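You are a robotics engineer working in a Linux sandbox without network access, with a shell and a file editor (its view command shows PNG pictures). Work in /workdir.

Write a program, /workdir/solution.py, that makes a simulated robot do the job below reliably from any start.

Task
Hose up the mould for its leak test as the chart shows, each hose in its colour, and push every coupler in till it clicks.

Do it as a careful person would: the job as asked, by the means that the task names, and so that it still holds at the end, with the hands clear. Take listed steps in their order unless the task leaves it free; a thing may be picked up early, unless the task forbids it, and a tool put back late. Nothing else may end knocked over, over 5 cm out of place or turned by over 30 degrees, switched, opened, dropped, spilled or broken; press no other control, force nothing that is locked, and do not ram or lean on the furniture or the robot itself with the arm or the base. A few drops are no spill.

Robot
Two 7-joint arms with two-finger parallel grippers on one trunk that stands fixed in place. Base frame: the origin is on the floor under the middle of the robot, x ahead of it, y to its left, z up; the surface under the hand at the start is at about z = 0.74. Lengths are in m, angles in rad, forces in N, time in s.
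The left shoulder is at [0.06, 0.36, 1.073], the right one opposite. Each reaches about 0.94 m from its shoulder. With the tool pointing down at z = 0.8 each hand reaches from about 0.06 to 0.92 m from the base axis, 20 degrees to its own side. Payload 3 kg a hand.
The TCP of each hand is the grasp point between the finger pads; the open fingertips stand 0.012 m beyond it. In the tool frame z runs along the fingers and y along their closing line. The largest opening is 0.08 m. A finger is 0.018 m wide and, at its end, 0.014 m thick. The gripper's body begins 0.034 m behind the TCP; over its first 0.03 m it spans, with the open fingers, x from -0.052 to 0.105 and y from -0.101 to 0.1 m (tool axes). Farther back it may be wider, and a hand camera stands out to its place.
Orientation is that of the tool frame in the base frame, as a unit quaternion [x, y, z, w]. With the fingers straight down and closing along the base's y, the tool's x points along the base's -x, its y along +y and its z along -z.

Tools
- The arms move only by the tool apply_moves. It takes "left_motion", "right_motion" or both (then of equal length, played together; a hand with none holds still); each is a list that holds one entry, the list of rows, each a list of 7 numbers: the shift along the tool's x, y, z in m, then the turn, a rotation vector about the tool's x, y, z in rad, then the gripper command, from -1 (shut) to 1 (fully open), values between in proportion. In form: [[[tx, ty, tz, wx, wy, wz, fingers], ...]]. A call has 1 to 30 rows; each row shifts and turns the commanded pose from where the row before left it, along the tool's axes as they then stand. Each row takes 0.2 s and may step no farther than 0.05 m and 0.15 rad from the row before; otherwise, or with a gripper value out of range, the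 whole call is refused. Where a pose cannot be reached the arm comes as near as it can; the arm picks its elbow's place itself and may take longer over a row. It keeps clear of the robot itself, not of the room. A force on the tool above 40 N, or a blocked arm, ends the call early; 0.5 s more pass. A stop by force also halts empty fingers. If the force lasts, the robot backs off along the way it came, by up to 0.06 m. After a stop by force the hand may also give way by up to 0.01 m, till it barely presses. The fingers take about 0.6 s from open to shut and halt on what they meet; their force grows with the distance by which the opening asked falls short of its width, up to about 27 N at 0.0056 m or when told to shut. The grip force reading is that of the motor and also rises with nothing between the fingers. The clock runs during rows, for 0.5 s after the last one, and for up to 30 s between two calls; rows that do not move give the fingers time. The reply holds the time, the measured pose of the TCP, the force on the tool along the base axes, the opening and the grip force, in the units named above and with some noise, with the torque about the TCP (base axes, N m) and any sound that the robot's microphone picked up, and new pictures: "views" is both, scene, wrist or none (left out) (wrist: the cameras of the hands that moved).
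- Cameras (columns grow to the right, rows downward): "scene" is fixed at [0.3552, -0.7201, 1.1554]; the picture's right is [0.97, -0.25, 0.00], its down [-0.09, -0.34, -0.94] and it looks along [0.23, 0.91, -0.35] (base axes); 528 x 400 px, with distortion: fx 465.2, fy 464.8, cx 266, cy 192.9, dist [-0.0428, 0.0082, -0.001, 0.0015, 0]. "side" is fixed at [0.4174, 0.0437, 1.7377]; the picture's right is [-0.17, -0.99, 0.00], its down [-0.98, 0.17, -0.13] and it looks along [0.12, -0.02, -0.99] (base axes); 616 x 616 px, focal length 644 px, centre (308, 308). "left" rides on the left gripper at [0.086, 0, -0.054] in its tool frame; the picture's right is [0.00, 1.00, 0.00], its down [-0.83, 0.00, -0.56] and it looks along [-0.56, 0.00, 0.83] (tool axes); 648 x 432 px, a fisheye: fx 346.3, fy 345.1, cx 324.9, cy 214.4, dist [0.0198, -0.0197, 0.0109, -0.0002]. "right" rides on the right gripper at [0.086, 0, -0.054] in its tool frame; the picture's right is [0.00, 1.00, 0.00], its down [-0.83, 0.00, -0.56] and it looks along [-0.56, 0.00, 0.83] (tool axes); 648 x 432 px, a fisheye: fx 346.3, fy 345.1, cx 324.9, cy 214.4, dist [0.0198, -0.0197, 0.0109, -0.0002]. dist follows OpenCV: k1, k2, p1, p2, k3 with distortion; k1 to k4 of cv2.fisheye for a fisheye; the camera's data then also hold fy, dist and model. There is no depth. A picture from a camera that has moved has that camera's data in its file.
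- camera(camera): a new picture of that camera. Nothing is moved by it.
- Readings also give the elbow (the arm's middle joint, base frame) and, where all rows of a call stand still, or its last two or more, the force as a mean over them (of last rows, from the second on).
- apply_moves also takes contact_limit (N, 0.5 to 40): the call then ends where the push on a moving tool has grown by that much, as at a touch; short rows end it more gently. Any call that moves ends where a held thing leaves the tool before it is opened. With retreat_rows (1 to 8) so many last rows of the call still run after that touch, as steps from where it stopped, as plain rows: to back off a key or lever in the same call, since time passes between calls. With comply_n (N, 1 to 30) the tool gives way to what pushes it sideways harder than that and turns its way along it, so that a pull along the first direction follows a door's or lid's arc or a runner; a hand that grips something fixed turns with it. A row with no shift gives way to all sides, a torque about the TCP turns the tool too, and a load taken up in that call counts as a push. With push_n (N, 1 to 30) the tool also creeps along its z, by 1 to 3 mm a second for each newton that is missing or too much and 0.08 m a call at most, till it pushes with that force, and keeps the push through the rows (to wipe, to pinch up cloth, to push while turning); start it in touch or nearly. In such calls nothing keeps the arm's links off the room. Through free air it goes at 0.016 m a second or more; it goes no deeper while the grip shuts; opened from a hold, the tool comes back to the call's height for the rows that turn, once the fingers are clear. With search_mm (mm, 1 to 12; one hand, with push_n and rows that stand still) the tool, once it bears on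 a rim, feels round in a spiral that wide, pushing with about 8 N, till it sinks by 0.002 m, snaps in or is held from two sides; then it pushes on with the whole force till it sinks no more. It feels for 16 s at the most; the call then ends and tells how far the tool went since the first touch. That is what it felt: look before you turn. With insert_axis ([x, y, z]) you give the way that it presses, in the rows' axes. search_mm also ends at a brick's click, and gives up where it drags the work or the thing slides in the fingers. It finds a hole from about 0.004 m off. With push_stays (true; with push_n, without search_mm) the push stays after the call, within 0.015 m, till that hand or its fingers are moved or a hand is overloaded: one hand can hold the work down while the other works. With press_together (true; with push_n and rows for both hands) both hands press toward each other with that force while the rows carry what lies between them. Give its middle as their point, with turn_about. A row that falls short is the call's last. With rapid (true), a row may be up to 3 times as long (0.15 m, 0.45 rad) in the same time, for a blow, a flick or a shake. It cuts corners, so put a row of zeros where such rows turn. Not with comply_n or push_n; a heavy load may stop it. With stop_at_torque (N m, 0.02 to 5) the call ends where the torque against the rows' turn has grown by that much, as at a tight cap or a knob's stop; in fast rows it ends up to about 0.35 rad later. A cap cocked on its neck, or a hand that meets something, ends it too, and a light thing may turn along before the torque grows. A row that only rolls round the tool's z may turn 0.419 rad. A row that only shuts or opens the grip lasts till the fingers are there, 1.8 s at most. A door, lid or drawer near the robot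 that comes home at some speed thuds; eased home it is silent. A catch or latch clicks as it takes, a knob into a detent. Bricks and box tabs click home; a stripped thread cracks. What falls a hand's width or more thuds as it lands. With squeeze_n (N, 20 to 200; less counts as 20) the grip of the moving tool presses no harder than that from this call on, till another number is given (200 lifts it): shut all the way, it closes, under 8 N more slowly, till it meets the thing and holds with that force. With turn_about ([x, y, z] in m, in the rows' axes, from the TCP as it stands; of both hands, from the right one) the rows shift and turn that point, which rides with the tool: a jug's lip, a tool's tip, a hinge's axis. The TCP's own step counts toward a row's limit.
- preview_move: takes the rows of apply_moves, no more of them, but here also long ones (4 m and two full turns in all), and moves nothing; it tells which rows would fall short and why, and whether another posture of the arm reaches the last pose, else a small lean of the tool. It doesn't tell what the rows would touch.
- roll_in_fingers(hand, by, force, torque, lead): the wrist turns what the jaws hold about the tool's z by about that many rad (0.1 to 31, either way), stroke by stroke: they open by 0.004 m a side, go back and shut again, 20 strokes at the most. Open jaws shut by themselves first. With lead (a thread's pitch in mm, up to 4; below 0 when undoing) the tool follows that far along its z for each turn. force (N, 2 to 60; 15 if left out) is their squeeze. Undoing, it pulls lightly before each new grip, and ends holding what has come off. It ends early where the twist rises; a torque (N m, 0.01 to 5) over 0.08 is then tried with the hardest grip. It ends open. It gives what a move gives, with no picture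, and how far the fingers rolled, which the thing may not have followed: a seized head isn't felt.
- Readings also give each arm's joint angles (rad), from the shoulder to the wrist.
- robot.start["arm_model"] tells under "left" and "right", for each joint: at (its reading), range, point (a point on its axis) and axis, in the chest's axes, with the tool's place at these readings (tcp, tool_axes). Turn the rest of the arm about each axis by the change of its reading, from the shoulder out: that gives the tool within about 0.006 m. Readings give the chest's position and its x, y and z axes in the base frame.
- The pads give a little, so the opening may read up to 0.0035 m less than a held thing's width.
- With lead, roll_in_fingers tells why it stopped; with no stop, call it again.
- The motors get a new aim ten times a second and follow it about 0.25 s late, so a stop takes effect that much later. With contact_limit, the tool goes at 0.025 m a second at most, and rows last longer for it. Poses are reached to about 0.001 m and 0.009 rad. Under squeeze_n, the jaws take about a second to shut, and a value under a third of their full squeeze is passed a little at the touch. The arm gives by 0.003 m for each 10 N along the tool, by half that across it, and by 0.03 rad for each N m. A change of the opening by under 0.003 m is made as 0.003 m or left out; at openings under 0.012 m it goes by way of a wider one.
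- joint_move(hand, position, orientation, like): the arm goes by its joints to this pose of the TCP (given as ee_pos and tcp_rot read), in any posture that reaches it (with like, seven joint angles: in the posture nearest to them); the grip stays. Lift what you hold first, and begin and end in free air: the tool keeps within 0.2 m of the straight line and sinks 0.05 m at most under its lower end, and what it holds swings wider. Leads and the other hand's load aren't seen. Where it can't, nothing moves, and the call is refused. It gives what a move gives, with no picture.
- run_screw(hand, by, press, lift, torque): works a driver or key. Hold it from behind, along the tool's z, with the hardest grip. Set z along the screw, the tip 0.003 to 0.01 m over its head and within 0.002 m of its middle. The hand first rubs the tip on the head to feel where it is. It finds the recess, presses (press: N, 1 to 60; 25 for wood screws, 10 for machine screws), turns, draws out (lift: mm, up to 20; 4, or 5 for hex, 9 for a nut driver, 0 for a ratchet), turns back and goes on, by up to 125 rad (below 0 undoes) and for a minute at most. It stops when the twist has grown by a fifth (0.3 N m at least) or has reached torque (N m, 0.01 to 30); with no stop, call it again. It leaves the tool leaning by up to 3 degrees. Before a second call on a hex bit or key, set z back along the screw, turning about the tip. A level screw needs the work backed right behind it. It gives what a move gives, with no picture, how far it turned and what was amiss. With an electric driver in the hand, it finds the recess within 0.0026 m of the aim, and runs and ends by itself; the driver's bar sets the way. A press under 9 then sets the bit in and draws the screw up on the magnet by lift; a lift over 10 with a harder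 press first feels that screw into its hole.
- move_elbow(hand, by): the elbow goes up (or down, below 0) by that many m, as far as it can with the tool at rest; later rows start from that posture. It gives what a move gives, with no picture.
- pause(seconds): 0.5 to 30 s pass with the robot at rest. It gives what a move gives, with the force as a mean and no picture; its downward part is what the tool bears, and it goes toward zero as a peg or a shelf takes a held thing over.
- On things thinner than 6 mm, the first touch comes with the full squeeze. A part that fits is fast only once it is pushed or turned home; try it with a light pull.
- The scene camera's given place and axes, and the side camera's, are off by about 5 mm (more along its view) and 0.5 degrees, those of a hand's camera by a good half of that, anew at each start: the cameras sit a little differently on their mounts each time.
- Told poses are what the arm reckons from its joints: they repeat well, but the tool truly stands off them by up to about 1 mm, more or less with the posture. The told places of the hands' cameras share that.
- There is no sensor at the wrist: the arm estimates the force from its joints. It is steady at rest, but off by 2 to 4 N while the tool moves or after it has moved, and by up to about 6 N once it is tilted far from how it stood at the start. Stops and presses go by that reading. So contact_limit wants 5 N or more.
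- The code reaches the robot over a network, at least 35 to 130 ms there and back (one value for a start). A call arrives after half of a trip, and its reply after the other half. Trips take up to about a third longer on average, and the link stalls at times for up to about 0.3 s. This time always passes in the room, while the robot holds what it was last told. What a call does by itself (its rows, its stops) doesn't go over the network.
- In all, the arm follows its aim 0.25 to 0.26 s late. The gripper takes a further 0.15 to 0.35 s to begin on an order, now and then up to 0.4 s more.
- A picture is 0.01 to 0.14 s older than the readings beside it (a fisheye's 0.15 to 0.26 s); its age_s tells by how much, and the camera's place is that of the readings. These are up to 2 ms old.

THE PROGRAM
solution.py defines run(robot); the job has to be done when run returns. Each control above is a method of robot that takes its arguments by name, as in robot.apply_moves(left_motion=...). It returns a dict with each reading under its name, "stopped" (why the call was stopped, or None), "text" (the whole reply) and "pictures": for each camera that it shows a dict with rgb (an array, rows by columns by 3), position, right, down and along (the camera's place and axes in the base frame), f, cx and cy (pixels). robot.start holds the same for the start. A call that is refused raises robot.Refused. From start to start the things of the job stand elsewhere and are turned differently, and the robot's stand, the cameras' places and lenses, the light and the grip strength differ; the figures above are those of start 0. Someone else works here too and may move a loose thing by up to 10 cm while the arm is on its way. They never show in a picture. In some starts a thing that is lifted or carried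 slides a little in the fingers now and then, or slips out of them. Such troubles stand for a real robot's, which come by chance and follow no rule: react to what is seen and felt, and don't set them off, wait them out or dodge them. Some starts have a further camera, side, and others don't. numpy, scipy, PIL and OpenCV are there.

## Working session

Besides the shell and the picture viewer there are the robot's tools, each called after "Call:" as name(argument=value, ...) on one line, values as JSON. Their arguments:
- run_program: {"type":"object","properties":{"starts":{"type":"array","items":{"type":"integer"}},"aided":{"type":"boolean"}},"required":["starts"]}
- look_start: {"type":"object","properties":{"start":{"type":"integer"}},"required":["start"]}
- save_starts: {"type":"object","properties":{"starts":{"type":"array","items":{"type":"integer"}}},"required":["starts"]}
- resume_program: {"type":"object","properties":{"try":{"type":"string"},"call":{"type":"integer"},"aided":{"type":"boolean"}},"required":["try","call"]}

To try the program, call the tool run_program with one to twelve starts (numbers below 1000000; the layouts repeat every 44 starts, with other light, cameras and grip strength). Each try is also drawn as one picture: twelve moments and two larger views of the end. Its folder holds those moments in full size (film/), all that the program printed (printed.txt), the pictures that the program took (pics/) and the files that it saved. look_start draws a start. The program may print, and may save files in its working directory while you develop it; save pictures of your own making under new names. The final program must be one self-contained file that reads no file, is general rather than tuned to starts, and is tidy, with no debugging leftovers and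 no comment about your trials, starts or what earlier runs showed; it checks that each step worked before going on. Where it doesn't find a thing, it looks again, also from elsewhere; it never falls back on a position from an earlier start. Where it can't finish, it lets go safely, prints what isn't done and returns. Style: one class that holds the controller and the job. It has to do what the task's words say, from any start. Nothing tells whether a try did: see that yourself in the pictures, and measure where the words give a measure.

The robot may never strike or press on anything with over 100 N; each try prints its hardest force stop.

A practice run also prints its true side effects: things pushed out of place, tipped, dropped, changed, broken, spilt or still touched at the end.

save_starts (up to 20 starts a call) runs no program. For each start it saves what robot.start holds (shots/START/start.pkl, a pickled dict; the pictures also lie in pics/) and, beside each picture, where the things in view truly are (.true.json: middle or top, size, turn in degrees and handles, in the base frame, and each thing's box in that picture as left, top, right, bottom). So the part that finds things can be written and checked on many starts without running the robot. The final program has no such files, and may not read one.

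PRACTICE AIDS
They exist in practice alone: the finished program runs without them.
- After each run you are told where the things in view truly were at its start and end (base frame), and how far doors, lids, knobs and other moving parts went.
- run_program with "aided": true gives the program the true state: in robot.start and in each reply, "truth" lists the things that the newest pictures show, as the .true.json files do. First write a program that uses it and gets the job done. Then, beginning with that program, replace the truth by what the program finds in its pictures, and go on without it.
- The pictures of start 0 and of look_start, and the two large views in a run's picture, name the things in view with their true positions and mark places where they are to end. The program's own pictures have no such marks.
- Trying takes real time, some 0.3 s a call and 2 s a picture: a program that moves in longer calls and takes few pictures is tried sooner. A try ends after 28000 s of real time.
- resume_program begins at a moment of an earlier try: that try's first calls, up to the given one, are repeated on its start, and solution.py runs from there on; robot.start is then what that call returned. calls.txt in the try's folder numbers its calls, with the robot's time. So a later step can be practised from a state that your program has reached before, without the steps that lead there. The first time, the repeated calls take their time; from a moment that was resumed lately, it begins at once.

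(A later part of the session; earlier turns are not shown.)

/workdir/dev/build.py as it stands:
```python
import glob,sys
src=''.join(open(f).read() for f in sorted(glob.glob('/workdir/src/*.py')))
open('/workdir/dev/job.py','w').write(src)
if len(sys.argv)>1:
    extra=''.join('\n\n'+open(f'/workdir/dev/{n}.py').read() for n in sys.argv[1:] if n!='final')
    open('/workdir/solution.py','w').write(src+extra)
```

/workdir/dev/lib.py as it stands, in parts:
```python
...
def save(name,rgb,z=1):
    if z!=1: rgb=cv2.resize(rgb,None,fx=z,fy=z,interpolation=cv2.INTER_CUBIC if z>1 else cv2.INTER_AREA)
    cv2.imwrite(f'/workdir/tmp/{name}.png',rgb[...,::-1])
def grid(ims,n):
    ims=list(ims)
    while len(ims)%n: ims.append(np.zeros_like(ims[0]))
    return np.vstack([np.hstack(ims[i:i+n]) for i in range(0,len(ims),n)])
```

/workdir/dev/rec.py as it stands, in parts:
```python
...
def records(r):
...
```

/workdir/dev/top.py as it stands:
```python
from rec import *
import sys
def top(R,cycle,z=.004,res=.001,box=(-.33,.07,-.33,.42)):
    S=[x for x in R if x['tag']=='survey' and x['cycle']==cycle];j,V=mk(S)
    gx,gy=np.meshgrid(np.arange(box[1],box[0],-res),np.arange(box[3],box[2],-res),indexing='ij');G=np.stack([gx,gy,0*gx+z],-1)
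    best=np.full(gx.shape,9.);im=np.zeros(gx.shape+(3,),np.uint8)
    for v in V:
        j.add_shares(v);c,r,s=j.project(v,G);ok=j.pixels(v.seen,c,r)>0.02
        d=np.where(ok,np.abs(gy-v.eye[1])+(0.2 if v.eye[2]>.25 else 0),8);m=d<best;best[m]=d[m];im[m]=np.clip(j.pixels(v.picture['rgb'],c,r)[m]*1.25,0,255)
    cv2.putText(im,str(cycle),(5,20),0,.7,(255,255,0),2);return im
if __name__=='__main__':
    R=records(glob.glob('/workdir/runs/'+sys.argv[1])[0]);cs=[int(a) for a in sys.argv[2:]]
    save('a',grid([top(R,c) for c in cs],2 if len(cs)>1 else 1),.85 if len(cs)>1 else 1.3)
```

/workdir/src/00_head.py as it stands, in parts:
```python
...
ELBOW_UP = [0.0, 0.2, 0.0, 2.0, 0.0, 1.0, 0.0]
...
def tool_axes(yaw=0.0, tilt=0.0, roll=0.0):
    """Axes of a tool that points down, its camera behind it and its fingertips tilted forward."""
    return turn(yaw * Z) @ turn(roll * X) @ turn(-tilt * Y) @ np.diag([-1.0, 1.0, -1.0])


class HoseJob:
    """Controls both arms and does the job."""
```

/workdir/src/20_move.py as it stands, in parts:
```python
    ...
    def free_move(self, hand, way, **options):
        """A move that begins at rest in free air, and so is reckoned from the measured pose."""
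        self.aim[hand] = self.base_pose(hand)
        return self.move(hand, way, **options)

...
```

Call:
run_program(starts=[2,8,13,21,23,25])

```text
start 2: the program ran to its end; ended at 1546 s after 620 calls; force stops 0; side effects: none; picture: runs/018_start2/film.png
truly, at the start (base frame, m): blue hose middle [0.601, -0.068, 0.748]; blue coupler middle [0.711, -0.055, 0.748], turned -92.0 degrees; blue coupler middle [0.71, -0.078, 0.748], turned -85.0 degrees; blue hose middle [0.564, -0.011, 0.746]; blue coupler middle [0.637, 0.071, 0.748], turned -51.0 degrees; blue coupler middle [0.65, 0.055, 0.748], turned -43.0 degrees; red hose middle [0.691, 0.195, 0.744]; red coupler middle [0.783, 0.257, 0.748], turned -67.0 degrees; red coupler middle [0.8, 0.218, 0.748], turned -67.0 degrees; red hose middle [0.601, -0.179, 0.744]; red coupler middle [0.699, -0.128, 0.748], turned -73.0 degrees; red coupler middle [0.711, -0.169, 0.748], turned -73.0 degrees; black hose middle [0.554, -0.287, 0.744]; black coupler middle [0.64, -0.236, 0.748], turned -72.0 degrees; black coupler middle [0.653, -0.276, 0.748], turned -72.0 degrees; locating ring middle [0.575, 0.33, 0.745], turned -90.0 degrees
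truly, at the end (base frame, m): blue hose middle [0.671, -0.112, 0.776]; blue coupler middle [0.778, -0.165, 0.782], turned 90.0 degrees; blue coupler middle [0.778, -0.06, 0.782], turned 90.0 degrees; blue hose middle [0.673, 0.09, 0.769]; blue coupler middle [0.778, 0.16, 0.782], turned -89.0 degrees; blue coupler middle [0.778, 0.02, 0.782], turned -91.0 degrees; red hose middle [0.671, 0.035, 0.776]; red coupler middle [0.778, -0.02, 0.782], turned 90.0 degrees; red coupler middle [0.778, 0.09, 0.782], turned 91.0 degrees; red hose middle [0.678, -0.193, 0.772]; red coupler middle [0.778, -0.1, 0.782], turned -89.0 degrees; red coupler middle [0.778, -0.285, 0.782], turned -91.0 degrees; black hose middle [0.681, -0.224, 0.769]; black coupler middle [0.778, -0.205, 0.782], turned -90.0 degrees; black coupler middle [0.778, -0.245, 0.782], turned -90.0 degrees; copper insert middle [0.575, 0.42, 0.75], turned -78.0 degrees

start 8: the program ran to its end; ended at 1283 s after 502 calls; force stops 0; side effects: none; picture: runs/018_start8/film.png
truly, at the start (base frame, m): blue hose middle [0.584, 0.038, 0.75]; blue coupler middle [0.693, 0.063, 0.748], turned -88.0 degrees; blue coupler middle [0.693, 0.032, 0.749], turned -81.0 degrees; blue hose middle [0.616, 0.178, 0.744]; blue coupler middle [0.726, 0.195, 0.748], turned -92.0 degrees; blue coupler middle [0.725, 0.153, 0.748], turned -92.0 degrees; red hose middle [0.518, 0.242, 0.744]; red coupler middle [0.627, 0.263, 0.748], turned -90.0 degrees; red coupler middle [0.627, 0.221, 0.748], turned -90.0 degrees; red hose middle [0.615, 0.005, 0.748]; red coupler middle [0.707, -0.052, 0.748], turned 64.0 degrees; red coupler middle [0.684, -0.074, 0.75], turned 33.0 degrees; black hose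 middle [0.585, -0.153, 0.744]; black coupler middle [0.684, -0.166, 0.748], turned -110.0 degrees; black coupler middle [0.67, -0.205, 0.748], turned -109.0 degrees; locating ring middle [0.575, 0.43, 0.745], turned -90.0 degrees
truly, at the end (base frame, m): blue hose middle [0.671, -0.011, 0.778]; blue coupler middle [0.778, -0.065, 0.782], turned 90.0 degrees; blue coupler middle [0.778, 0.04, 0.782], turned 90.0 degrees; blue hose middle [0.674, 0.191, 0.767]; blue coupler middle [0.778, 0.26, 0.782], turned -89.0 degrees; blue coupler middle [0.778, 0.121, 0.782], turned -91.0 degrees; red hose middle [0.671, 0.135, 0.77]; red coupler middle [0.778, 0.19, 0.782], turned -90.0 degrees; red coupler middle [0.778, 0.08, 0.782], turned -90.0 degrees; red hose middle [0.678, -0.092, 0.775]; red coupler middle [0.778, -0.184, 0.782], turned 88.0 degrees; red coupler middle [0.778, 0.0, 0.782], turned 91.0 degrees; black hose middle [0.682, -0.124, 0.768]; black coupler middle [0.778, -0.105, 0.782], turned -90.0 degrees; black coupler middle [0.778, -0.145, 0.782], turned -90.0 degrees; locating ring middle [0.575, 0.43, 0.745], turned -90.0 degrees

start 13: the program ran to its end; ended at 1271 s after 527 calls; force stops 0; side effects: none; picture: runs/018_start13/film.png
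truly, at the start (base frame, m): blue hose middle [0.63, 0.126, 0.748]; blue coupler middle [0.73, 0.083, 0.749], turned -123.0 degrees; blue coupler middle [0.721, 0.06, 0.748], turned -117.0 degrees; blue hose middle [0.608, 0.151, 0.754]; blue coupler middle [0.683, 0.226, 0.749], turned 143.0 degrees; blue coupler middle [0.7, 0.209, 0.748], turned 115.0 degrees; red hose middle [0.64, 0.401, 0.744]; red coupler middle [0.744, 0.363, 0.748], turned -121.0 degrees; red coupler middle [0.722, 0.327, 0.748], turned -121.0 degrees; red hose middle [0.634, -0.009, 0.744]; red coupler middle [0.741, 0.017, 0.748], turned -87.0 degrees; red coupler middle [0.744, -0.025, 0.748], turned -87.0 degrees; black hose middle [0.638, -0.126, 0.744]; black coupler middle [0.721, -0.071, 0.748], turned -69.0 degrees; black coupler middle [0.737, -0.11, 0.748], turned -69.0 degrees; locating ring middle [0.575, 0.48, 0.745], turned -90.0 degrees
truly, at the end (base frame, m): blue hose middle [0.671, 0.037, 0.775]; blue coupler middle [0.778, -0.015, 0.782], turned 90.0 degrees; blue coupler middle [0.778, 0.09, 0.782], turned 90.0 degrees; blue hose middle [0.674, 0.24, 0.772]; blue coupler middle [0.778, 0.17, 0.782], turned 90.0 degrees; blue coupler middle [0.778, 0.31, 0.782], turned 91.0 degrees; red hose middle [0.671, 0.184, 0.771]; red coupler middle [0.778, 0.24, 0.782], turned -90.0 degrees; red coupler middle [0.778, 0.13, 0.782], turned -90.0 degrees; red hose middle [0.679, -0.043, 0.772]; red coupler middle [0.778, 0.05, 0.782], turned -90.0 degrees; red coupler middle [0.778, -0.135, 0.782], turned -91.0 degrees; black hose middle [0.682, -0.074, 0.768]; black coupler middle [0.778, -0.055, 0.782], turned -90.0 degrees; black coupler middle [0.778, -0.095, 0.782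], turned -90.0 degrees; locating ring middle [0.575, 0.48, 0.745], turned -90.0 degrees

start 21: the program ran to its end; ended at 723 s after 310 calls; force stops 0; side effects: none; picture: runs/018_start21/film.png
truly, at the start (base frame, m): blue hose middle [0.559, -0.071, 0.744]; blue coupler middle [0.671, -0.064, 0.748], turned -97.0 degrees; blue coupler middle [0.666, -0.105, 0.748], turned -97.0 degrees; blue hose middle [0.574, 0.061, 0.744]; blue coupler middle [0.687, 0.073, 0.748], turned -95.0 degrees; blue coupler middle [0.678, 0.018, 0.748], turned -100.0 degrees; red hose middle [0.559, 0.113, 0.754]; red coupler middle [0.629, 0.19, 0.748], turned 147.0 degrees; red coupler middle [0.648, 0.177, 0.749], turned 117.0 degrees; red hose middle [0.552, -0.171, 0.744]; red coupler middle [0.662, -0.163, 0.748], turned -96.0 degrees; red coupler middle [0.658, -0.204, 0.748], turned -96.0 degrees; black hose middle [0.554, -0.337, 0.744]; black coupler middle [0.644, -0.294, 0.748], turned -76.0 degrees; black coupler middle [0.654, -0.335, 0.748], turned -76.0 degrees; return spring middle [0.605, 0.285, 0.75], turned -90.0 degrees
truly, at the end (base frame, m): blue hose middle [0.621, -0.163, 0.771]; blue coupler middle [0.728, -0.11, 0.782], turned -90.0 degrees; blue coupler middle [0.728, -0.215, 0.782], turned -90.0 degrees; blue hose middle [0.624, 0.04, 0.768]; blue coupler middle [0.728, 0.11, 0.782], turned -89.0 degrees; blue coupler middle [0.728, -0.03, 0.782], turned -90.0 degrees; red hose middle [0.621, -0.015, 0.776]; red coupler middle [0.728, -0.07, 0.782], turned 90.0 degrees; red coupler middle [0.728, 0.04, 0.782], turned 90.0 degrees; red hose middle [0.629, -0.242, 0.771]; red coupler middle [0.728, -0.15,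 0.782], turned -89.0 degrees; red coupler middle [0.728, -0.334, 0.782], turned -92.0 degrees; black hose middle [0.632, -0.274, 0.768]; black coupler middle [0.728, -0.255, 0.782], turned -90.0 degrees; black coupler middle [0.728, -0.295, 0.782], turned -90.0 degrees; sprue bush middle [0.598, 0.445, 0.759], turned -90.0 degrees

start 23: the program ran to its end; ended at 1368 s after 546 calls; force stops 1, the hardest at 40 N; side effects: none; picture: runs/018_start23/film.png
truly, at the start (base frame, m): blue hose middle [0.541, 0.112, 0.744]; blue coupler middle [0.649, 0.142, 0.748], turned -85.0 degrees; blue coupler middle [0.652, 0.1, 0.748], turned -85.0 degrees; blue hose middle [0.565, 0.233, 0.744]; blue coupler middle [0.677, 0.229, 0.748], turned -107.0 degrees; blue coupler middle [0.665, 0.189, 0.748], turned -107.0 degrees; red hose middle [0.478, 0.339, 0.744]; red coupler middle [0.584, 0.305, 0.748], turned -119.0 degrees; red coupler middle [0.564, 0.268, 0.748], turned -119.0 degrees; red hose middle [0.551, -0.01, 0.753]; red coupler middle [0.651, 0.018, 0.75], turned 115.0 degrees; red coupler middle [0.659, -0.02, 0.749], turned 77.0 degrees; black hose middle [0.634, -0.02, 0.756]; black coupler middle [0.656, -0.116, 0.75], turned -179.0 degrees; black coupler middle [0.634, -0.117, 0.748], turned -168.0 degrees; locating ring middle [0.525, 0.48, 0.745], turned -90.0 degrees
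truly, at the end (base frame, m): blue hose middle [0.621, 0.037, 0.768]; blue coupler middle [0.728, 0.09, 0.782], turned -90.0 degrees; blue coupler middle [0.728, -0.015, 0.782], turned -90.0 degrees; blue hose middle [0.624, 0.235, 0.767]; blue coupler middle [0.728, 0.31, 0.782], turned -89.0 degrees; blue coupler middle [0.728, 0.17, 0.782], turned -90.0 degrees; red hose middle [0.621, 0.185, 0.769]; red coupler middle [0.728, 0.24, 0.782], turned -90.0 degrees; red coupler middle [0.728, 0.13, 0.782], turned -90.0 degrees; red hose middle [0.554, 0.384, 0.748]; red coupler middle [0.637, 0.452, 0.749], turned 135.0 degrees; red coupler middle [0.65, 0.432, 0.75], turned 109.0 degrees; black hose middle [0.706, -0.03, 0.744]; black coupler middle [0.709, -0.129, 0.748], turned 171.0 degrees; black coupler middle [0.671, -0.124, 0.748], turned 171.0 degrees; return spring middle [0.605, 0.485, 0.75], turned -90.0 degrees

start 25: the program ran to its end; ended at 887 s after 362 calls; force stops 0; side effects: none; picture: runs/018_start25/film.png
truly, at the start (base frame, m): blue hose middle [0.565, 0.008, 0.744]; blue coupler middle [0.667, 0.053, 0.748], turned -77.0 degrees; blue coupler middle [0.676, 0.012, 0.748], turned -77.0 degrees; blue hose middle [0.573, 0.192, 0.744]; blue coupler middle [0.684, 0.203, 0.748], turned -95.0 degrees; blue coupler middle [0.681, 0.165, 0.748], turned -93.0 degrees; red hose middle [0.501, 0.296, 0.748]; red coupler middle [0.603, 0.263, 0.75], turned 77.0 degrees; red coupler middle [0.571, 0.216, 0.754], turned 36.0 degrees; red hose middle [0.535, 0.002, 0.754]; red coupler middle [0.634, -0.038, 0.748], turned 76.0 degrees; red coupler middle [0.623, -0.058, 0.749], turned 48.0 degrees; black hose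 middle [0.61, -0.151, 0.759]; black coupler middle [0.651, -0.238, 0.75], turned 61.0 degrees; black coupler middle [0.623, -0.247, 0.748], turned 3.0 degrees; return spring middle [0.605, 0.435, 0.75], turned -90.0 degrees
truly, at the end (base frame, m): blue hose middle [0.621, -0.013, 0.77]; blue coupler middle [0.728, 0.04, 0.782], turned -90.0 degrees; blue coupler middle [0.728, -0.065, 0.782], turned -90.0 degrees; blue hose middle [0.624, 0.19, 0.768]; blue coupler middle [0.728, 0.26, 0.782], turned -89.0 degrees; blue coupler middle [0.728, 0.12, 0.782], turned -90.0 degrees; red hose middle [0.621, 0.135, 0.777]; red coupler middle [0.728, 0.08, 0.782], turned 90.0 degrees; red coupler middle [0.728, 0.19, 0.782], turned 90.0 degrees; red hose middle [0.629, -0.092, 0.768]; red coupler middle [0.728, 0.0, 0.782], turned -89.0 degrees; red coupler middle [0.728, -0.184, 0.782], turned -91.0 degrees; black hose middle [0.631, -0.125, 0.781]; black coupler middle [0.728, -0.145, 0.782], turned 90.0 degrees; black coupler middle [0.728, -0.105, 0.782], turned 90.0 degrees; return spring middle [0.605, 0.435, 0.75], turned -90.0 degrees
```

```bash
cd /workdir; python3 dev/sum.py '018_*'; grep -h JOINT runs/018_start21/log.txt | head -3
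```

```text
2:  l1rh l2bh l3r l4rhjj l5bhjj l6rhjj l7bhjj D''jjjj E'jj F''jj OUT2'jjjj l12bhjjjj l13bhjjjj l14bhjjj l15bhjj l16bhjj d17bhjj d18bh d19bh C'' IN2'jj l22bhjj l23bjj A''jj IN1'jj OUT1'jj B''jj  => t=1546 cycles 28 []
8:  l1r l2bh l3rh l4bh l5rh l6bh l7rh D'' E*stop* E'' l11rh l12rhj d13rhj d14rhj d15rhj F''''jjjj OUT2'jj C''jj IN2' A'' IN1'' OUT1'j B'  => t=1283 cycles 24 []
13:  l1bh l2bh l3r l4bhjj D''jj E'jj F'jj OUT2' l9bh l10bh C'' IN2'' l13bhj l14bhj A!tj l16bhjj d17bh d18bhjj d19bhj d20bhjj A''jj IN1'' OUT1'' B'''''j  => t=1271 cycles 25 []
21: jj l1rhjjj l2rhjj l3rj D''j E'' F''jj OUT2'' C' IN2'' A'' IN1'' OUT1'' B''  => t=723 cycles 14 []
23:  l1r l2rh.j.j.j. l7rh l8rhjj l9rhjj l10bjj l11rhjj d12rhjj d13rh d14rhjj d15rh d16rh.j.jj.jj. l21rh*F40*!t l22rh C'' IN2'' A'' IN1''jj l27rh OUT1'' B''jj  => t=1368 cycles 30 ['D', 'F']
25:  l1r l2b l3rh l4kh l5khj l6khj D'' E'jj F'' OUT2''jj C'' IN2' A'' IN1'' OUT1' B'  => t=887 cycles 17 []
JOINT right [-0.48, -0.02, 0.36, 2.23, 0.01, 0.93, -0.12] -> [-0.48, -0.01, 0.36, 2.22, 0.01, 0.93, -0.12] None [-161.8 -318.1  278.3]
JOINT right [-0.42, -0.02, 0.3, 2.23, 0.01, 0.93, -0.12] -> [-0.42, -0.02, 0.3, 2.22, 0.01, 0.93, -0.12] None [-162.1 -318.3  279. ]
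JOINT left [0.32, -0.01, -0.44, 2.22, 0.0, 0.94, -0.12] -> [0.32, -0.01, -0.44, 2.22, -0.01, 0.94, -0.11] None [-157.7  520.1  281. ]
```

```bash
cd /workdir && grep -h JOINT runs/018_start2/log.txt | cut -c1-120 | awk 'NR%9==1'; cd dev; python3 - <<'E'
from top import *
R=records(f'/workdir/runs/018_start8')
ims=[top(R,c,box=(-.33,.04,-.27,.13))[:370,:400] for c in (2,3,4,5,6,7,8,11,12,13,15,16)]
save('a',grid(ims,4),.85)
E
grep -E "^ACT" ../runs/018_start8/log.txt -h| sed -E 's/ s0\.[0-9]+//g; s/ tilt[0-9]+//' | grep -v plug | cut -c5-130
```

```text
JOINT left [0.21, -0.02, -0.32, 2.22, -0.01, 0.93, -0.1] -> [0.21, -0.02, -0.32, 2.22, -0.01, 0.93, -0.1] None [-207.6  
JOINT right [0.25, -0.02, -0.37, 2.23, -0.01, 0.92, -0.11] -> [0.25, -0.02, -0.36, 2.23, -0.02, 0.92, -0.11] None [-210.
JOINT left [0.24, -0.02, -0.35, 2.23, -0.0, 0.93, -0.1] -> [0.24, -0.01, -0.35, 2.22, -0.0, 0.93, -0.1] None [-207.1  47
JOINT right [0.3, -0.02, -0.41, 2.22, -0.02, 0.93, -0.1] -> [0.3, -0.02, -0.41, 2.23, -0.01, 0.93, -0.12] None [-210.7 -
JOINT right [0.19, -0.01, -0.3, 2.22, -0.0, 0.94, -0.12] -> [0.19, -0.01, -0.3, 2.22, -0.0, 0.94, -0.12] None [-210.4 -3
JOINT right [-0.1, -0.02, -0.02, 2.22, 0.0, 0.93, -0.11] -> [0.35, -0.01, -0.47, 2.22, -0.01, 0.93, -0.12] None [-210.3 
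1 lay_out cost 0.00 l red(-162,213,8 y0 p-1) b9 at[-171.3  213.3   16.5] yaw0 open30 slant0 0.31
2 lay_out cost 0.08 l blu(-96,-17,9 y10 p-7) b41 at[-136.   -24.    19.4] yaw10 open25 slant0 0.005
3 lay_out cost 0.16 r red(-97,-58,8 y-18 p-2) b68 at[-163.2  -34.3   22.7] yaw-21 open30 slant0 -0.095
4 lay_out cost 0.20 l blu(-146,9,8 y34 p0) b77 at[-208.2  -35.4   15.5] yaw37 open30 slant0 0.005
5 lay_out cost 0.36 r red(-87,-84,8 y22 p-1) b113 at[-193.6 -129.1   18.1] yaw35 open30 slant0 -0.095
6 lay_out cost 0.36 l blu(-92,6,9 y-7 p-6) b113 at[-204.8   15.4   18.9] yaw-3 open30 slant0 0.005
7 lay_out cost 0.31 r red(-89,-114,8 y-12 p0) b86 at[-176.8  -96.    15.5] yaw-9 open21 slant0 -0.095
11 lay_out cost 0.27 r red(-88,-102,8 y-4 p-0) b77 at[-164.5  -98.3   15.5] yaw-1 open21 slant0 -0.095
12 lay_out cost 0.32 r red(-90,-86,9 y1 p-3) b104 at[-196.9  -87.    23. ] yaw6 open30 slant0 -0.095
13 drag cost 0.31 r red(-89,-109,8 y-9 p-2) b86 at[-174.4  -97.3   15.5] yaw-7 open21 slant0 [-28.9  19.7   0. ]
14 drag cost 0.31 r red(-119,-96,8 y-11 p-0) b86 at[-206.5  -79.9   15.5] yaw-8 open21 slant0 [34.7  4.8  0. ]
15 drag cost 0.27 r red(-85,-93,8 y-11 p0) b77 at[-164.9  -78.8   15.5] yaw-7 open21 slant0 [-34.9  -2.6   0. ]
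```

View /workdir/tmp/a.png

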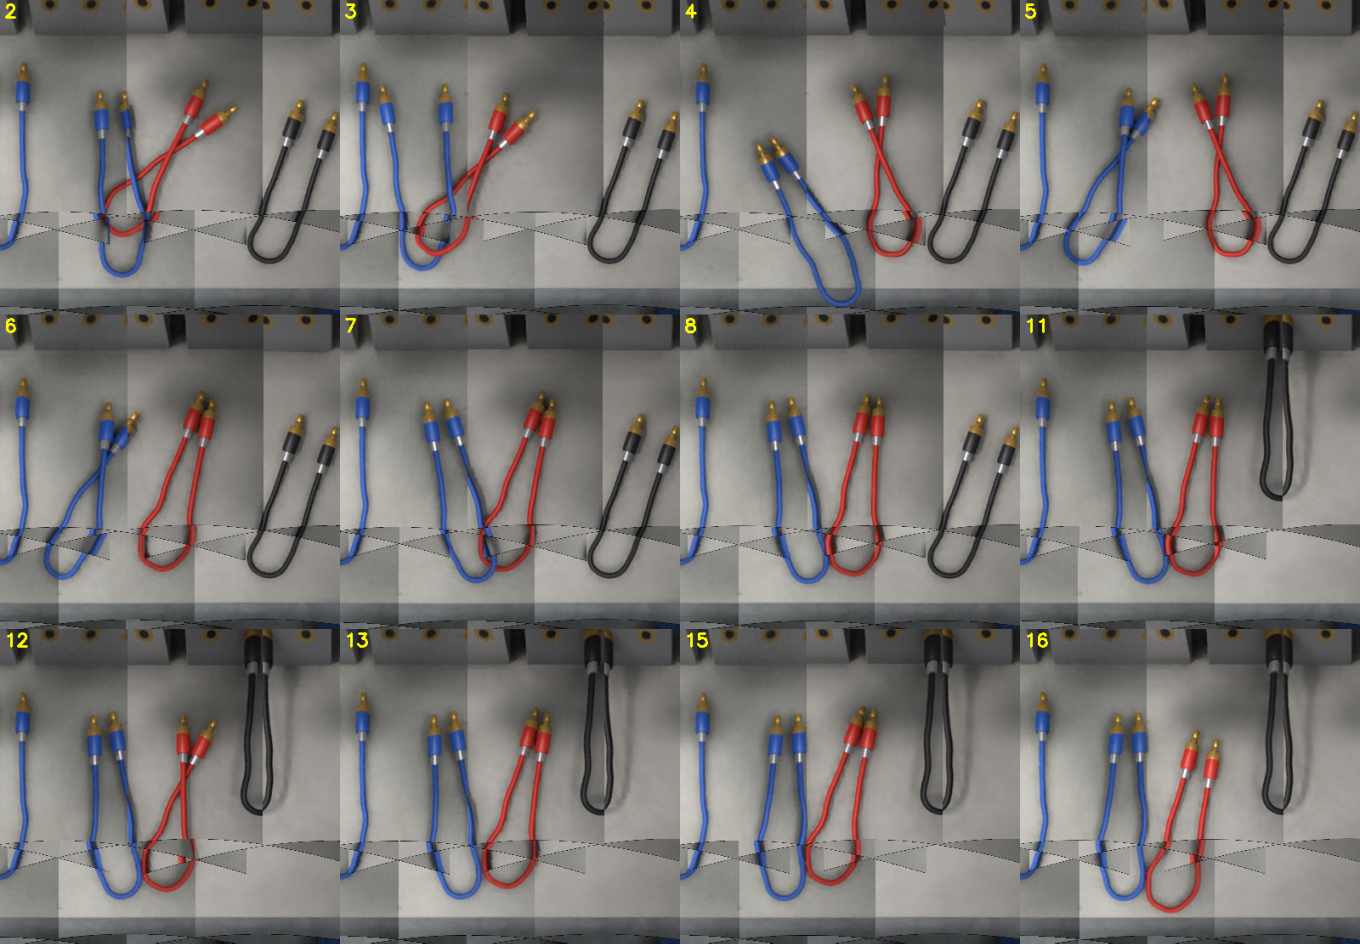

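```bash
cd /workdir && cat > dev/x3.py <<'E'
def run(robot):
    job = HoseJob(robot); h = 'left'; q = Rotation.from_matrix(tool_axes()).as_quat().tolist()
    def show(n, r):
        job.reading.update(r); print(n, 't%.0f' % r['t'], np.round(r['left_joint angles'], 2).tolist(), np.round(r['left_ee_pos'], 3).tolist(), r['stopped'])
    def jm(p, like):
        try: show('jm', robot.joint_move(hand=h, position=p, orientation=q, like=like))
        except robot.Refused as e: print('refused', e)
    def wind(n):
        for _ in range(n):
            r = job.free_move(h, [(np.array(p), tool_axes()) for p in ([.66, .42, .28], [.45, .42, .28], [.45, .15, .28], [.66, .15, .28], [.66, .42, .28])])
        show('wind', r)
    wind(2); jm([.66, .42, 1.02], ELBOW_UP); jm([.66, .42, 1.06], ELBOW_UP); wind(3); show('elbow', robot.move_elbow(hand=h, by=.2))
    jm([.66, .42, 1.06], [2.1, -.9, -1.7, 2, -.8, 1.3, .8]); jm([.66, .42, 1.02], ELBOW_UP); jm([.64, .42, 1.06], [0, .2, 0, 2, 0, 1, 0])
E
python3 dev/build.py x3
```

```text
(no output)
```

Call:
run_program(starts=[21], aided=true)

```text
start 21: the program ran to its end; ended at 42 s after 12 calls; force stops 0; side effects: none; picture: runs/019_start21/film.png
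truly, at the start (base frame, m): blue hose middle [0.559, -0.071, 0.744]; blue coupler middle [0.671, -0.064, 0.748], turned -97.0 degrees; blue coupler middle [0.666, -0.105, 0.748], turned -97.0 degrees; blue hose middle [0.574, 0.061, 0.744]; blue coupler middle [0.687, 0.073, 0.748], turned -95.0 degrees; blue coupler middle [0.678, 0.018, 0.748], turned -100.0 degrees; red hose middle [0.559, 0.113, 0.754]; red coupler middle [0.629, 0.19, 0.748], turned 147.0 degrees; red coupler middle [0.648, 0.177, 0.749], turned 117.0 degrees; red hose middle [0.552, -0.171, 0.744]; red coupler middle [0.662, -0.163, 0.748], turned -96.0 degrees; red coupler middle [0.658, -0.204, 0.748], turned -96.0 degrees; black hose middle [0.554, -0.337, 0.744]; black coupler middle [0.644, -0.294, 0.748], turned -76.0 degrees; black coupler middle [0.654, -0.335, 0.748], turned -76.0 degrees; return spring middle [0.605, 0.285, 0.75], turned -90.0 degrees
truly, at the end (base frame, m): blue hose middle [0.559, -0.071, 0.744]; blue coupler middle [0.671, -0.064, 0.748], turned -97.0 degrees; blue coupler middle [0.666, -0.105, 0.748], turned -97.0 degrees; blue hose middle [0.574, 0.061, 0.744]; blue coupler middle [0.687, 0.073, 0.748], turned -95.0 degrees; blue coupler middle [0.678, 0.018, 0.748], turned -100.0 degrees; red hose middle [0.559, 0.113, 0.754]; red coupler middle [0.629, 0.19, 0.748], turned 147.0 degrees; red coupler middle [0.648, 0.177, 0.749], turned 117.0 degrees; red hose middle [0.552, -0.171, 0.744]; red coupler middle [0.662, -0.163, 0.748], turned -96.0 degrees; red coupler middle [0.658, -0.204, 0.748], turned -96.0 degrees; black hose middle [0.554, -0.337, 0.744]; black coupler middle [0.644, -0.294, 0.748], turned -76.0 degrees; black coupler middle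 [0.654, -0.335, 0.748], turned -76.0 degrees; sprue bush middle [0.598, 0.445, 0.759], turned -90.0 degrees
wind t13 [-0.23, 0.22, 0.14, 1.93, -0.03, 1.0, -0.08] [0.66, 0.421, 1.019] None
jm t14 [-0.08, 0.21, -0.02, 1.93, 0.0, 1.0, -0.1] [0.66, 0.42, 1.02] None
jm t15 [-0.08, 0.17, -0.02, 1.87, 0.0, 1.1, -0.1] [0.66, 0.42, 1.06] None
wind t31 [-0.51, 0.24, 0.44, 1.92, -0.12, 1.01, -0.02] [0.66, 0.42, 1.019] None
elbow t32 [-0.51, 0.24, 0.44, 1.92, -0.12, 1.01, -0.02] [0.661, 0.42, 1.019] None
jm t37 [1.84, -0.83, -1.6, 1.82, -0.85, 1.39, 0.44] [0.66, 0.42, 1.06] None
jm t41 [-0.05, 0.21, -0.05, 1.93, 0.01, 1.0, -0.1] [0.66, 0.42, 1.02] None
jm t42 [-0.05, 0.11, -0.05, 1.96, 0.0, 1.07, -0.1] [0.64, 0.42, 1.059] None
```

```bash
cd /workdir && ls && ls src dev && wc -l src/*.py && cat src/00_head.py src/10_init.py src/20_move.py
```

```text
dev
pics
runs
shots
solution.py
src
start0
tmp
dev:
ba.py
base.py
build.py
e1.py
e2.py
e3.py
e4.py
e5.py
e6.py
e7.py
e8.py
ed.py
ins.py
job.py
lib.py
m1.py
m2.py
origins.pkl
rec.py
rig.py
rigs.pkl
spy.py
sum.py
t_cal.py
t_see.py
top.py
x1.py
x2.py
x3.py

src:
00_head.py
10_init.py
20_move.py
30_camera.py
40_rig.py
50_see.py
60_plan.py
70_act.py
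80_job.py
  108 src/00_head.py
   12 src/10_init.py
   87 src/20_move.py
   55 src/30_camera.py
  126 src/40_rig.py
  187 src/50_see.py
   83 src/60_plan.py
  184 src/70_act.py
  167 src/80_job.py
 1009 total
"""Hose up the mould for its leak test.

All planning is done in the rig frame: its origin lies on the table in the plane of the port faces,
x points into the blocks, y to the left and z up. Lengths are in m, angles in rad, forces in N.
"""
from collections import Counter
from itertools import product
from types import SimpleNamespace

import cv2
import numpy as np
from scipy.optimize import least_squares
from scipy.spatial import cKDTree
from scipy.spatial.transform import Rotation

# The chart's hoses in the order of work, from right to left. Each is plugged into its first port, and
# its loose end is laid down at `wait`, clear of the hoses before it, to be taken to the second port.
# Till its turn comes a hose belongs in its `lane`, with its first end at `spot`, where no plugged
# hose will cover it. `lift` is the height at which its first end is carried.
CHART = tuple(SimpleNamespace(colour=colour, first=first, second=second, wait=wait, lane=lane, spot=spot, lift=lift)
              for colour, first, second, wait, lane, spot, lift in (
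                  ("black", "D", "E", -0.225, (-0.31, -0.105), -0.165, 0.15),
                  ("red", "F", "OUT 2", -0.08, (-0.122, 0.01), -0.095, 0.15),
                  ("blue", "C", "IN 2", 0.03, (-0.022, 0.115), 0.005, 0.15),
                  ("blue", "A", "IN 1", 0.11, (0.04, 0.235), 0.175, 0.15),
                  ("red", "OUT 1", "B", 0.14, (0.222, 0.36), 0.25, 0.33)))

# The rig: place of each port along the faces, and the blocks as (right end, left end, height).
PORTS = {"A": 0.21, "B": 0.14, "IN 1": 0.07, "OUT 1": 0.03, "IN 2": -0.01, "OUT 2": -0.05,
         "C": -0.115, "D": -0.155, "E": -0.195, "F": -0.235}
PORT_HEIGHT = 0.042
LABEL_HEIGHT = 0.068
BLOCKS = ((0.11, 0.24, 0.09), (-0.07, 0.09, 0.076), (-0.26, -0.09, 0.09))
TABLE_LEVEL = 0.74

# A coupler, along its axis from its middle toward its tip.
REAR, SLEEVE_REAR, SLEEVE_FRONT, COLLAR_FRONT, TIP = -0.028, -0.018, 0.004, 0.012, 0.028
SLEEVE_RADIUS, FERRULE_RADIUS, NIPPLE_RADIUS, HOSE_RADIUS = 0.008, 0.005, 0.004, 0.0033

HOSE_LENGTH, TRACE_STEP = 0.336, 0.007
SEATED = -0.013
HANGING_GAP = 0.06
CLEAR_GRASP = 2.2
ON_SLEEVE, ON_HOSE = (0.009, 0.012, 0.006), np.arange(0.032, 0.15, 0.009)
COLOURS = ("red", "blue", "black")

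# Spots on and around a coupler: place along it, distance from its axis (both in mm), angle from the
# side that faces the camera, and how much the hose's colour and brass there speak for a coupler.
COUPLER_SPOTS = np.array(
    [(s, r, a, w, 0) for s in (-15, -9, -3, 1) for a in (-90, 90) for r, w in ((6.3, 1), (9.7, -0.7))]
    + [(s, 7.8, a, w, -w) for s, w in ((2.3, 0.7), (5.8, -0.7)) for a in (-50, 0, 50)]
    + [(-16, 8, -50, 1, 0), (-16, 8, 50, 1, 0), (-22, 5, 0, -1, 0), (-25, 5, 0, -1, 0), (-32, 0, 0, 1, 0)]
    + [(s, r, a, 0, w) for s in (7, 10) for a in (-90, 90) for r, w in ((5.5, 1), (9, -0.7))]
    + [(s, r, a, 0, w) for s in (19, 23) for a in (-90, 90) for r, w in ((2.3, 1), (5.8, -0.7))]
    + [(16, 0, 0, 0, 1), (25.5, 0, 0, 0, 1), (30.5, 0, 0, 0, -1)]) * [0.001, 0.001, np.pi / 180, 1, 1]

HANDS = {"left": 1.0, "right": -1.0}
CAMERA_IN_TOOL = np.array([0.086, 0.0, -0.054])
CAMERA_DIP = 0.974
SHOULDER = np.array([0.06, 0.36, 1.073])
ELBOW_UP = [0.0, 0.2, 0.0, 2.0, 0.0, 1.0, 0.0]
GRASP_HEIGHT, CARRY_HEIGHT, HANGING_HEIGHT = 0.0165, 0.075, 0.33

# Pitches and yaws, in turn, by which a coupler that binds in its bore is rocked under the push.
ROCKING = np.radians([(0, 0), (2, 0), (-2, 0), (0, 2), (0, -2), (4, 0), (2, 2), (2, -2), (-2, -2), (-2, 2), (-4, 0)])

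# Points on the outline of a hand and its camera, in tool axes.
HAND_OUTLINE = np.array(
    [(x, y, z) for x, z in ((0.021, -0.037), (0.026, -0.055), (0.029, -0.07), (0.032, -0.085))
     for x in (-x, x) for y in np.linspace(-0.107, 0.107, 15)]
    + [(x, y, z) for x, z in ((-0.0525, -0.0455), (-0.04, -0.0455), (-0.0525, -0.06), (0.04, -0.045),
                              (0.055, -0.047), (0.07, -0.05), (0.088, -0.049), (0.099, -0.056), (0.109, -0.064))
       for y in (-0.016, 0.0, 0.016)])
X, Y, Z = np.eye(3)


def turn(vector):
    return Rotation.from_rotvec(vector).as_matrix()


def unit(vectors):
    return vectors / (np.linalg.norm(vectors, axis=-1, keepdims=True) + 1e-12)


def ramp(values, low, high):
    return np.clip((values - low) / (high - low), 0.0, 1.0)


def heading(yaw, pitch=0.0):
    """Unit vectors with that yaw that rise by that pitch."""
    yaw, pitch = np.broadcast_arrays(yaw, pitch)
    return np.stack([np.cos(yaw) * np.cos(pitch), np.sin(yaw) * np.cos(pitch), np.sin(pitch)], -1)


def within_blocks(points, margin=0.0):
    """Whether points lie in, or within a margin of, the row of blocks."""
    return ((points[..., 0] > -margin) & (points[..., 1] > BLOCKS[-1][0] - margin)
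            & (points[..., 1] < BLOCKS[0][1] + margin))


def tool_axes(yaw=0.0, tilt=0.0, roll=0.0):
    """Axes of a tool that points down, its camera behind it and its fingertips tilted forward."""
    return turn(yaw * Z) @ turn(roll * X) @ turn(-tilt * Y) @ np.diag([-1.0, 1.0, -1.0])


class HoseJob:
    """Controls both arms and does the job."""

    def __init__(self, robot):
        self.robot = robot
        self.reading = dict(robot.start)
        self.opening = {hand: 0.08 for hand in HANDS}
        self.frame = {hand: (TABLE_LEVEL * Z, np.eye(3)) for hand in HANDS}
        self.mount = {hand: np.zeros(6) for hand in HANDS}
        self.heard = ""
        self.clicked = set()
        self.tries = Counter()
        self.snags = []
        self.aim = {hand: self.base_pose(hand) for hand in HANDS}

    # ------------------------------------------------------------------ moving

    def base_pose(self, hand):
        return (np.array(self.reading[hand + "_ee_pos"], float),
                Rotation.from_quat(self.reading[hand + "_tcp_rot"]).as_matrix())

    def pose(self, hand):
        """Measured place and axes of the tool in the rig frame."""
        (origin, axes), (place, tool) = self.frame[hand], self.base_pose(hand)
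        return (place - origin) @ axes, axes.T @ tool

    def force(self, hand):
        return np.array(self.reading[hand + "_wrist_force"], float) @ self.frame[hand][1]

    def width(self, hand):
        return self.reading[hand + "_grip_width"]

    def send(self, hand, rows, **options):
        """Plays rows of (shift, turn) with the hand's present opening and keeps track of its aim."""
        fingers = float(np.clip(self.opening[hand] / 0.04 - 1.0, -1.0, 1.0))
        motion = [[[*map(float, row), fingers] for row in rows]]
        reply = self.robot.apply_moves(**{hand + "_motion": motion}, **options)
        self.reading.update(reply)
        self.heard += str(reply.get("heard") or "")
        place, tool = self.aim[hand]
        for row in np.array(rows, float):
            place, tool = place + tool @ row[:3], tool @ turn(row[3:])
        self.aim[hand] = place, tool
        if reply["stopped"] or "push_n" in options:
            self.aim[hand] = self.base_pose(hand)
        return reply

    def rows_to(self, hand, way, step):
        """Rows that take the hand's aim through the poses of a way given in the rig frame."""
        (origin, axes), (place, tool) = self.frame[hand], self.aim[hand]
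        rows = []
        for goal, goal_tool in way:
            shift = origin + axes @ goal - place
            spin = Rotation.from_matrix(tool.T @ axes @ goal_tool).as_rotvec()
            count = int(np.ceil(max(np.linalg.norm(shift) / step,
                                    np.linalg.norm(spin) / min(0.14, 7 * step), 1e-9)))
            for _ in range(count):
                rows.append([*(shift @ tool / count), *(spin / count)])
                tool = tool @ turn(spin / count)
            place = place + shift
        return rows

    def move(self, hand, way, step=0.045, rest=0, **options):
        """Goes through the poses of a way; the reply tells whether something stopped it."""
        rows = self.rows_to(hand, way, step) + [[0.0] * 6] * rest
        views = options.pop("views", "none")
        for first in range(0, len(rows), 30):
            last = first + 30 >= len(rows)
            reply = self.send(hand, rows[first:first + 30], views=views if last else "none", **options)
            if reply["stopped"]:
                break
        return reply

    def free_move(self, hand, way, **options):
        """A move that begins at rest in free air, and so is reckoned from the measured pose."""
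        self.aim[hand] = self.base_pose(hand)
        return self.move(hand, way, **options)

    def set_fingers(self, hand, opening, **options):
        self.opening[hand] = opening
        return self.send(hand, [[0.0] * 6], **options)

    def hand_for(self, y):
        """The hand on whose side of the robot a place along the rig lies."""
        origin, axes = self.frame["left"]
        return "left" if (origin + y * axes[:, 1])[1] > 0 else "right"

    def park(self, hand):
        """Takes the hand up and out to its own side, and unwinds the arm if its joints have drifted."""
        origin, axes = self.frame[hand]
        place, tool = self.pose(hand)
        spot = (np.array([0.58, HANDS[hand] * 0.42, TABLE_LEVEL + 0.28]) - origin) @ axes
        if np.linalg.norm(place - spot) > 0.03:
            raised = np.array([place[0], place[1], max(place[2], 0.15)])
            self.free_move(hand, [(raised, tool), (spot, tool_axes())])
        if abs(self.reading[hand + "_joint angles"][2]) > 0.3:
            try:
                self.reading.update(self.robot.joint_move(
                    hand=hand, position=(origin + axes @ spot).tolist(), like=ELBOW_UP,
                    orientation=Rotation.from_matrix(axes @ tool_axes()).as_quat().tolist()))
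            except self.robot.Refused:
                pass
```

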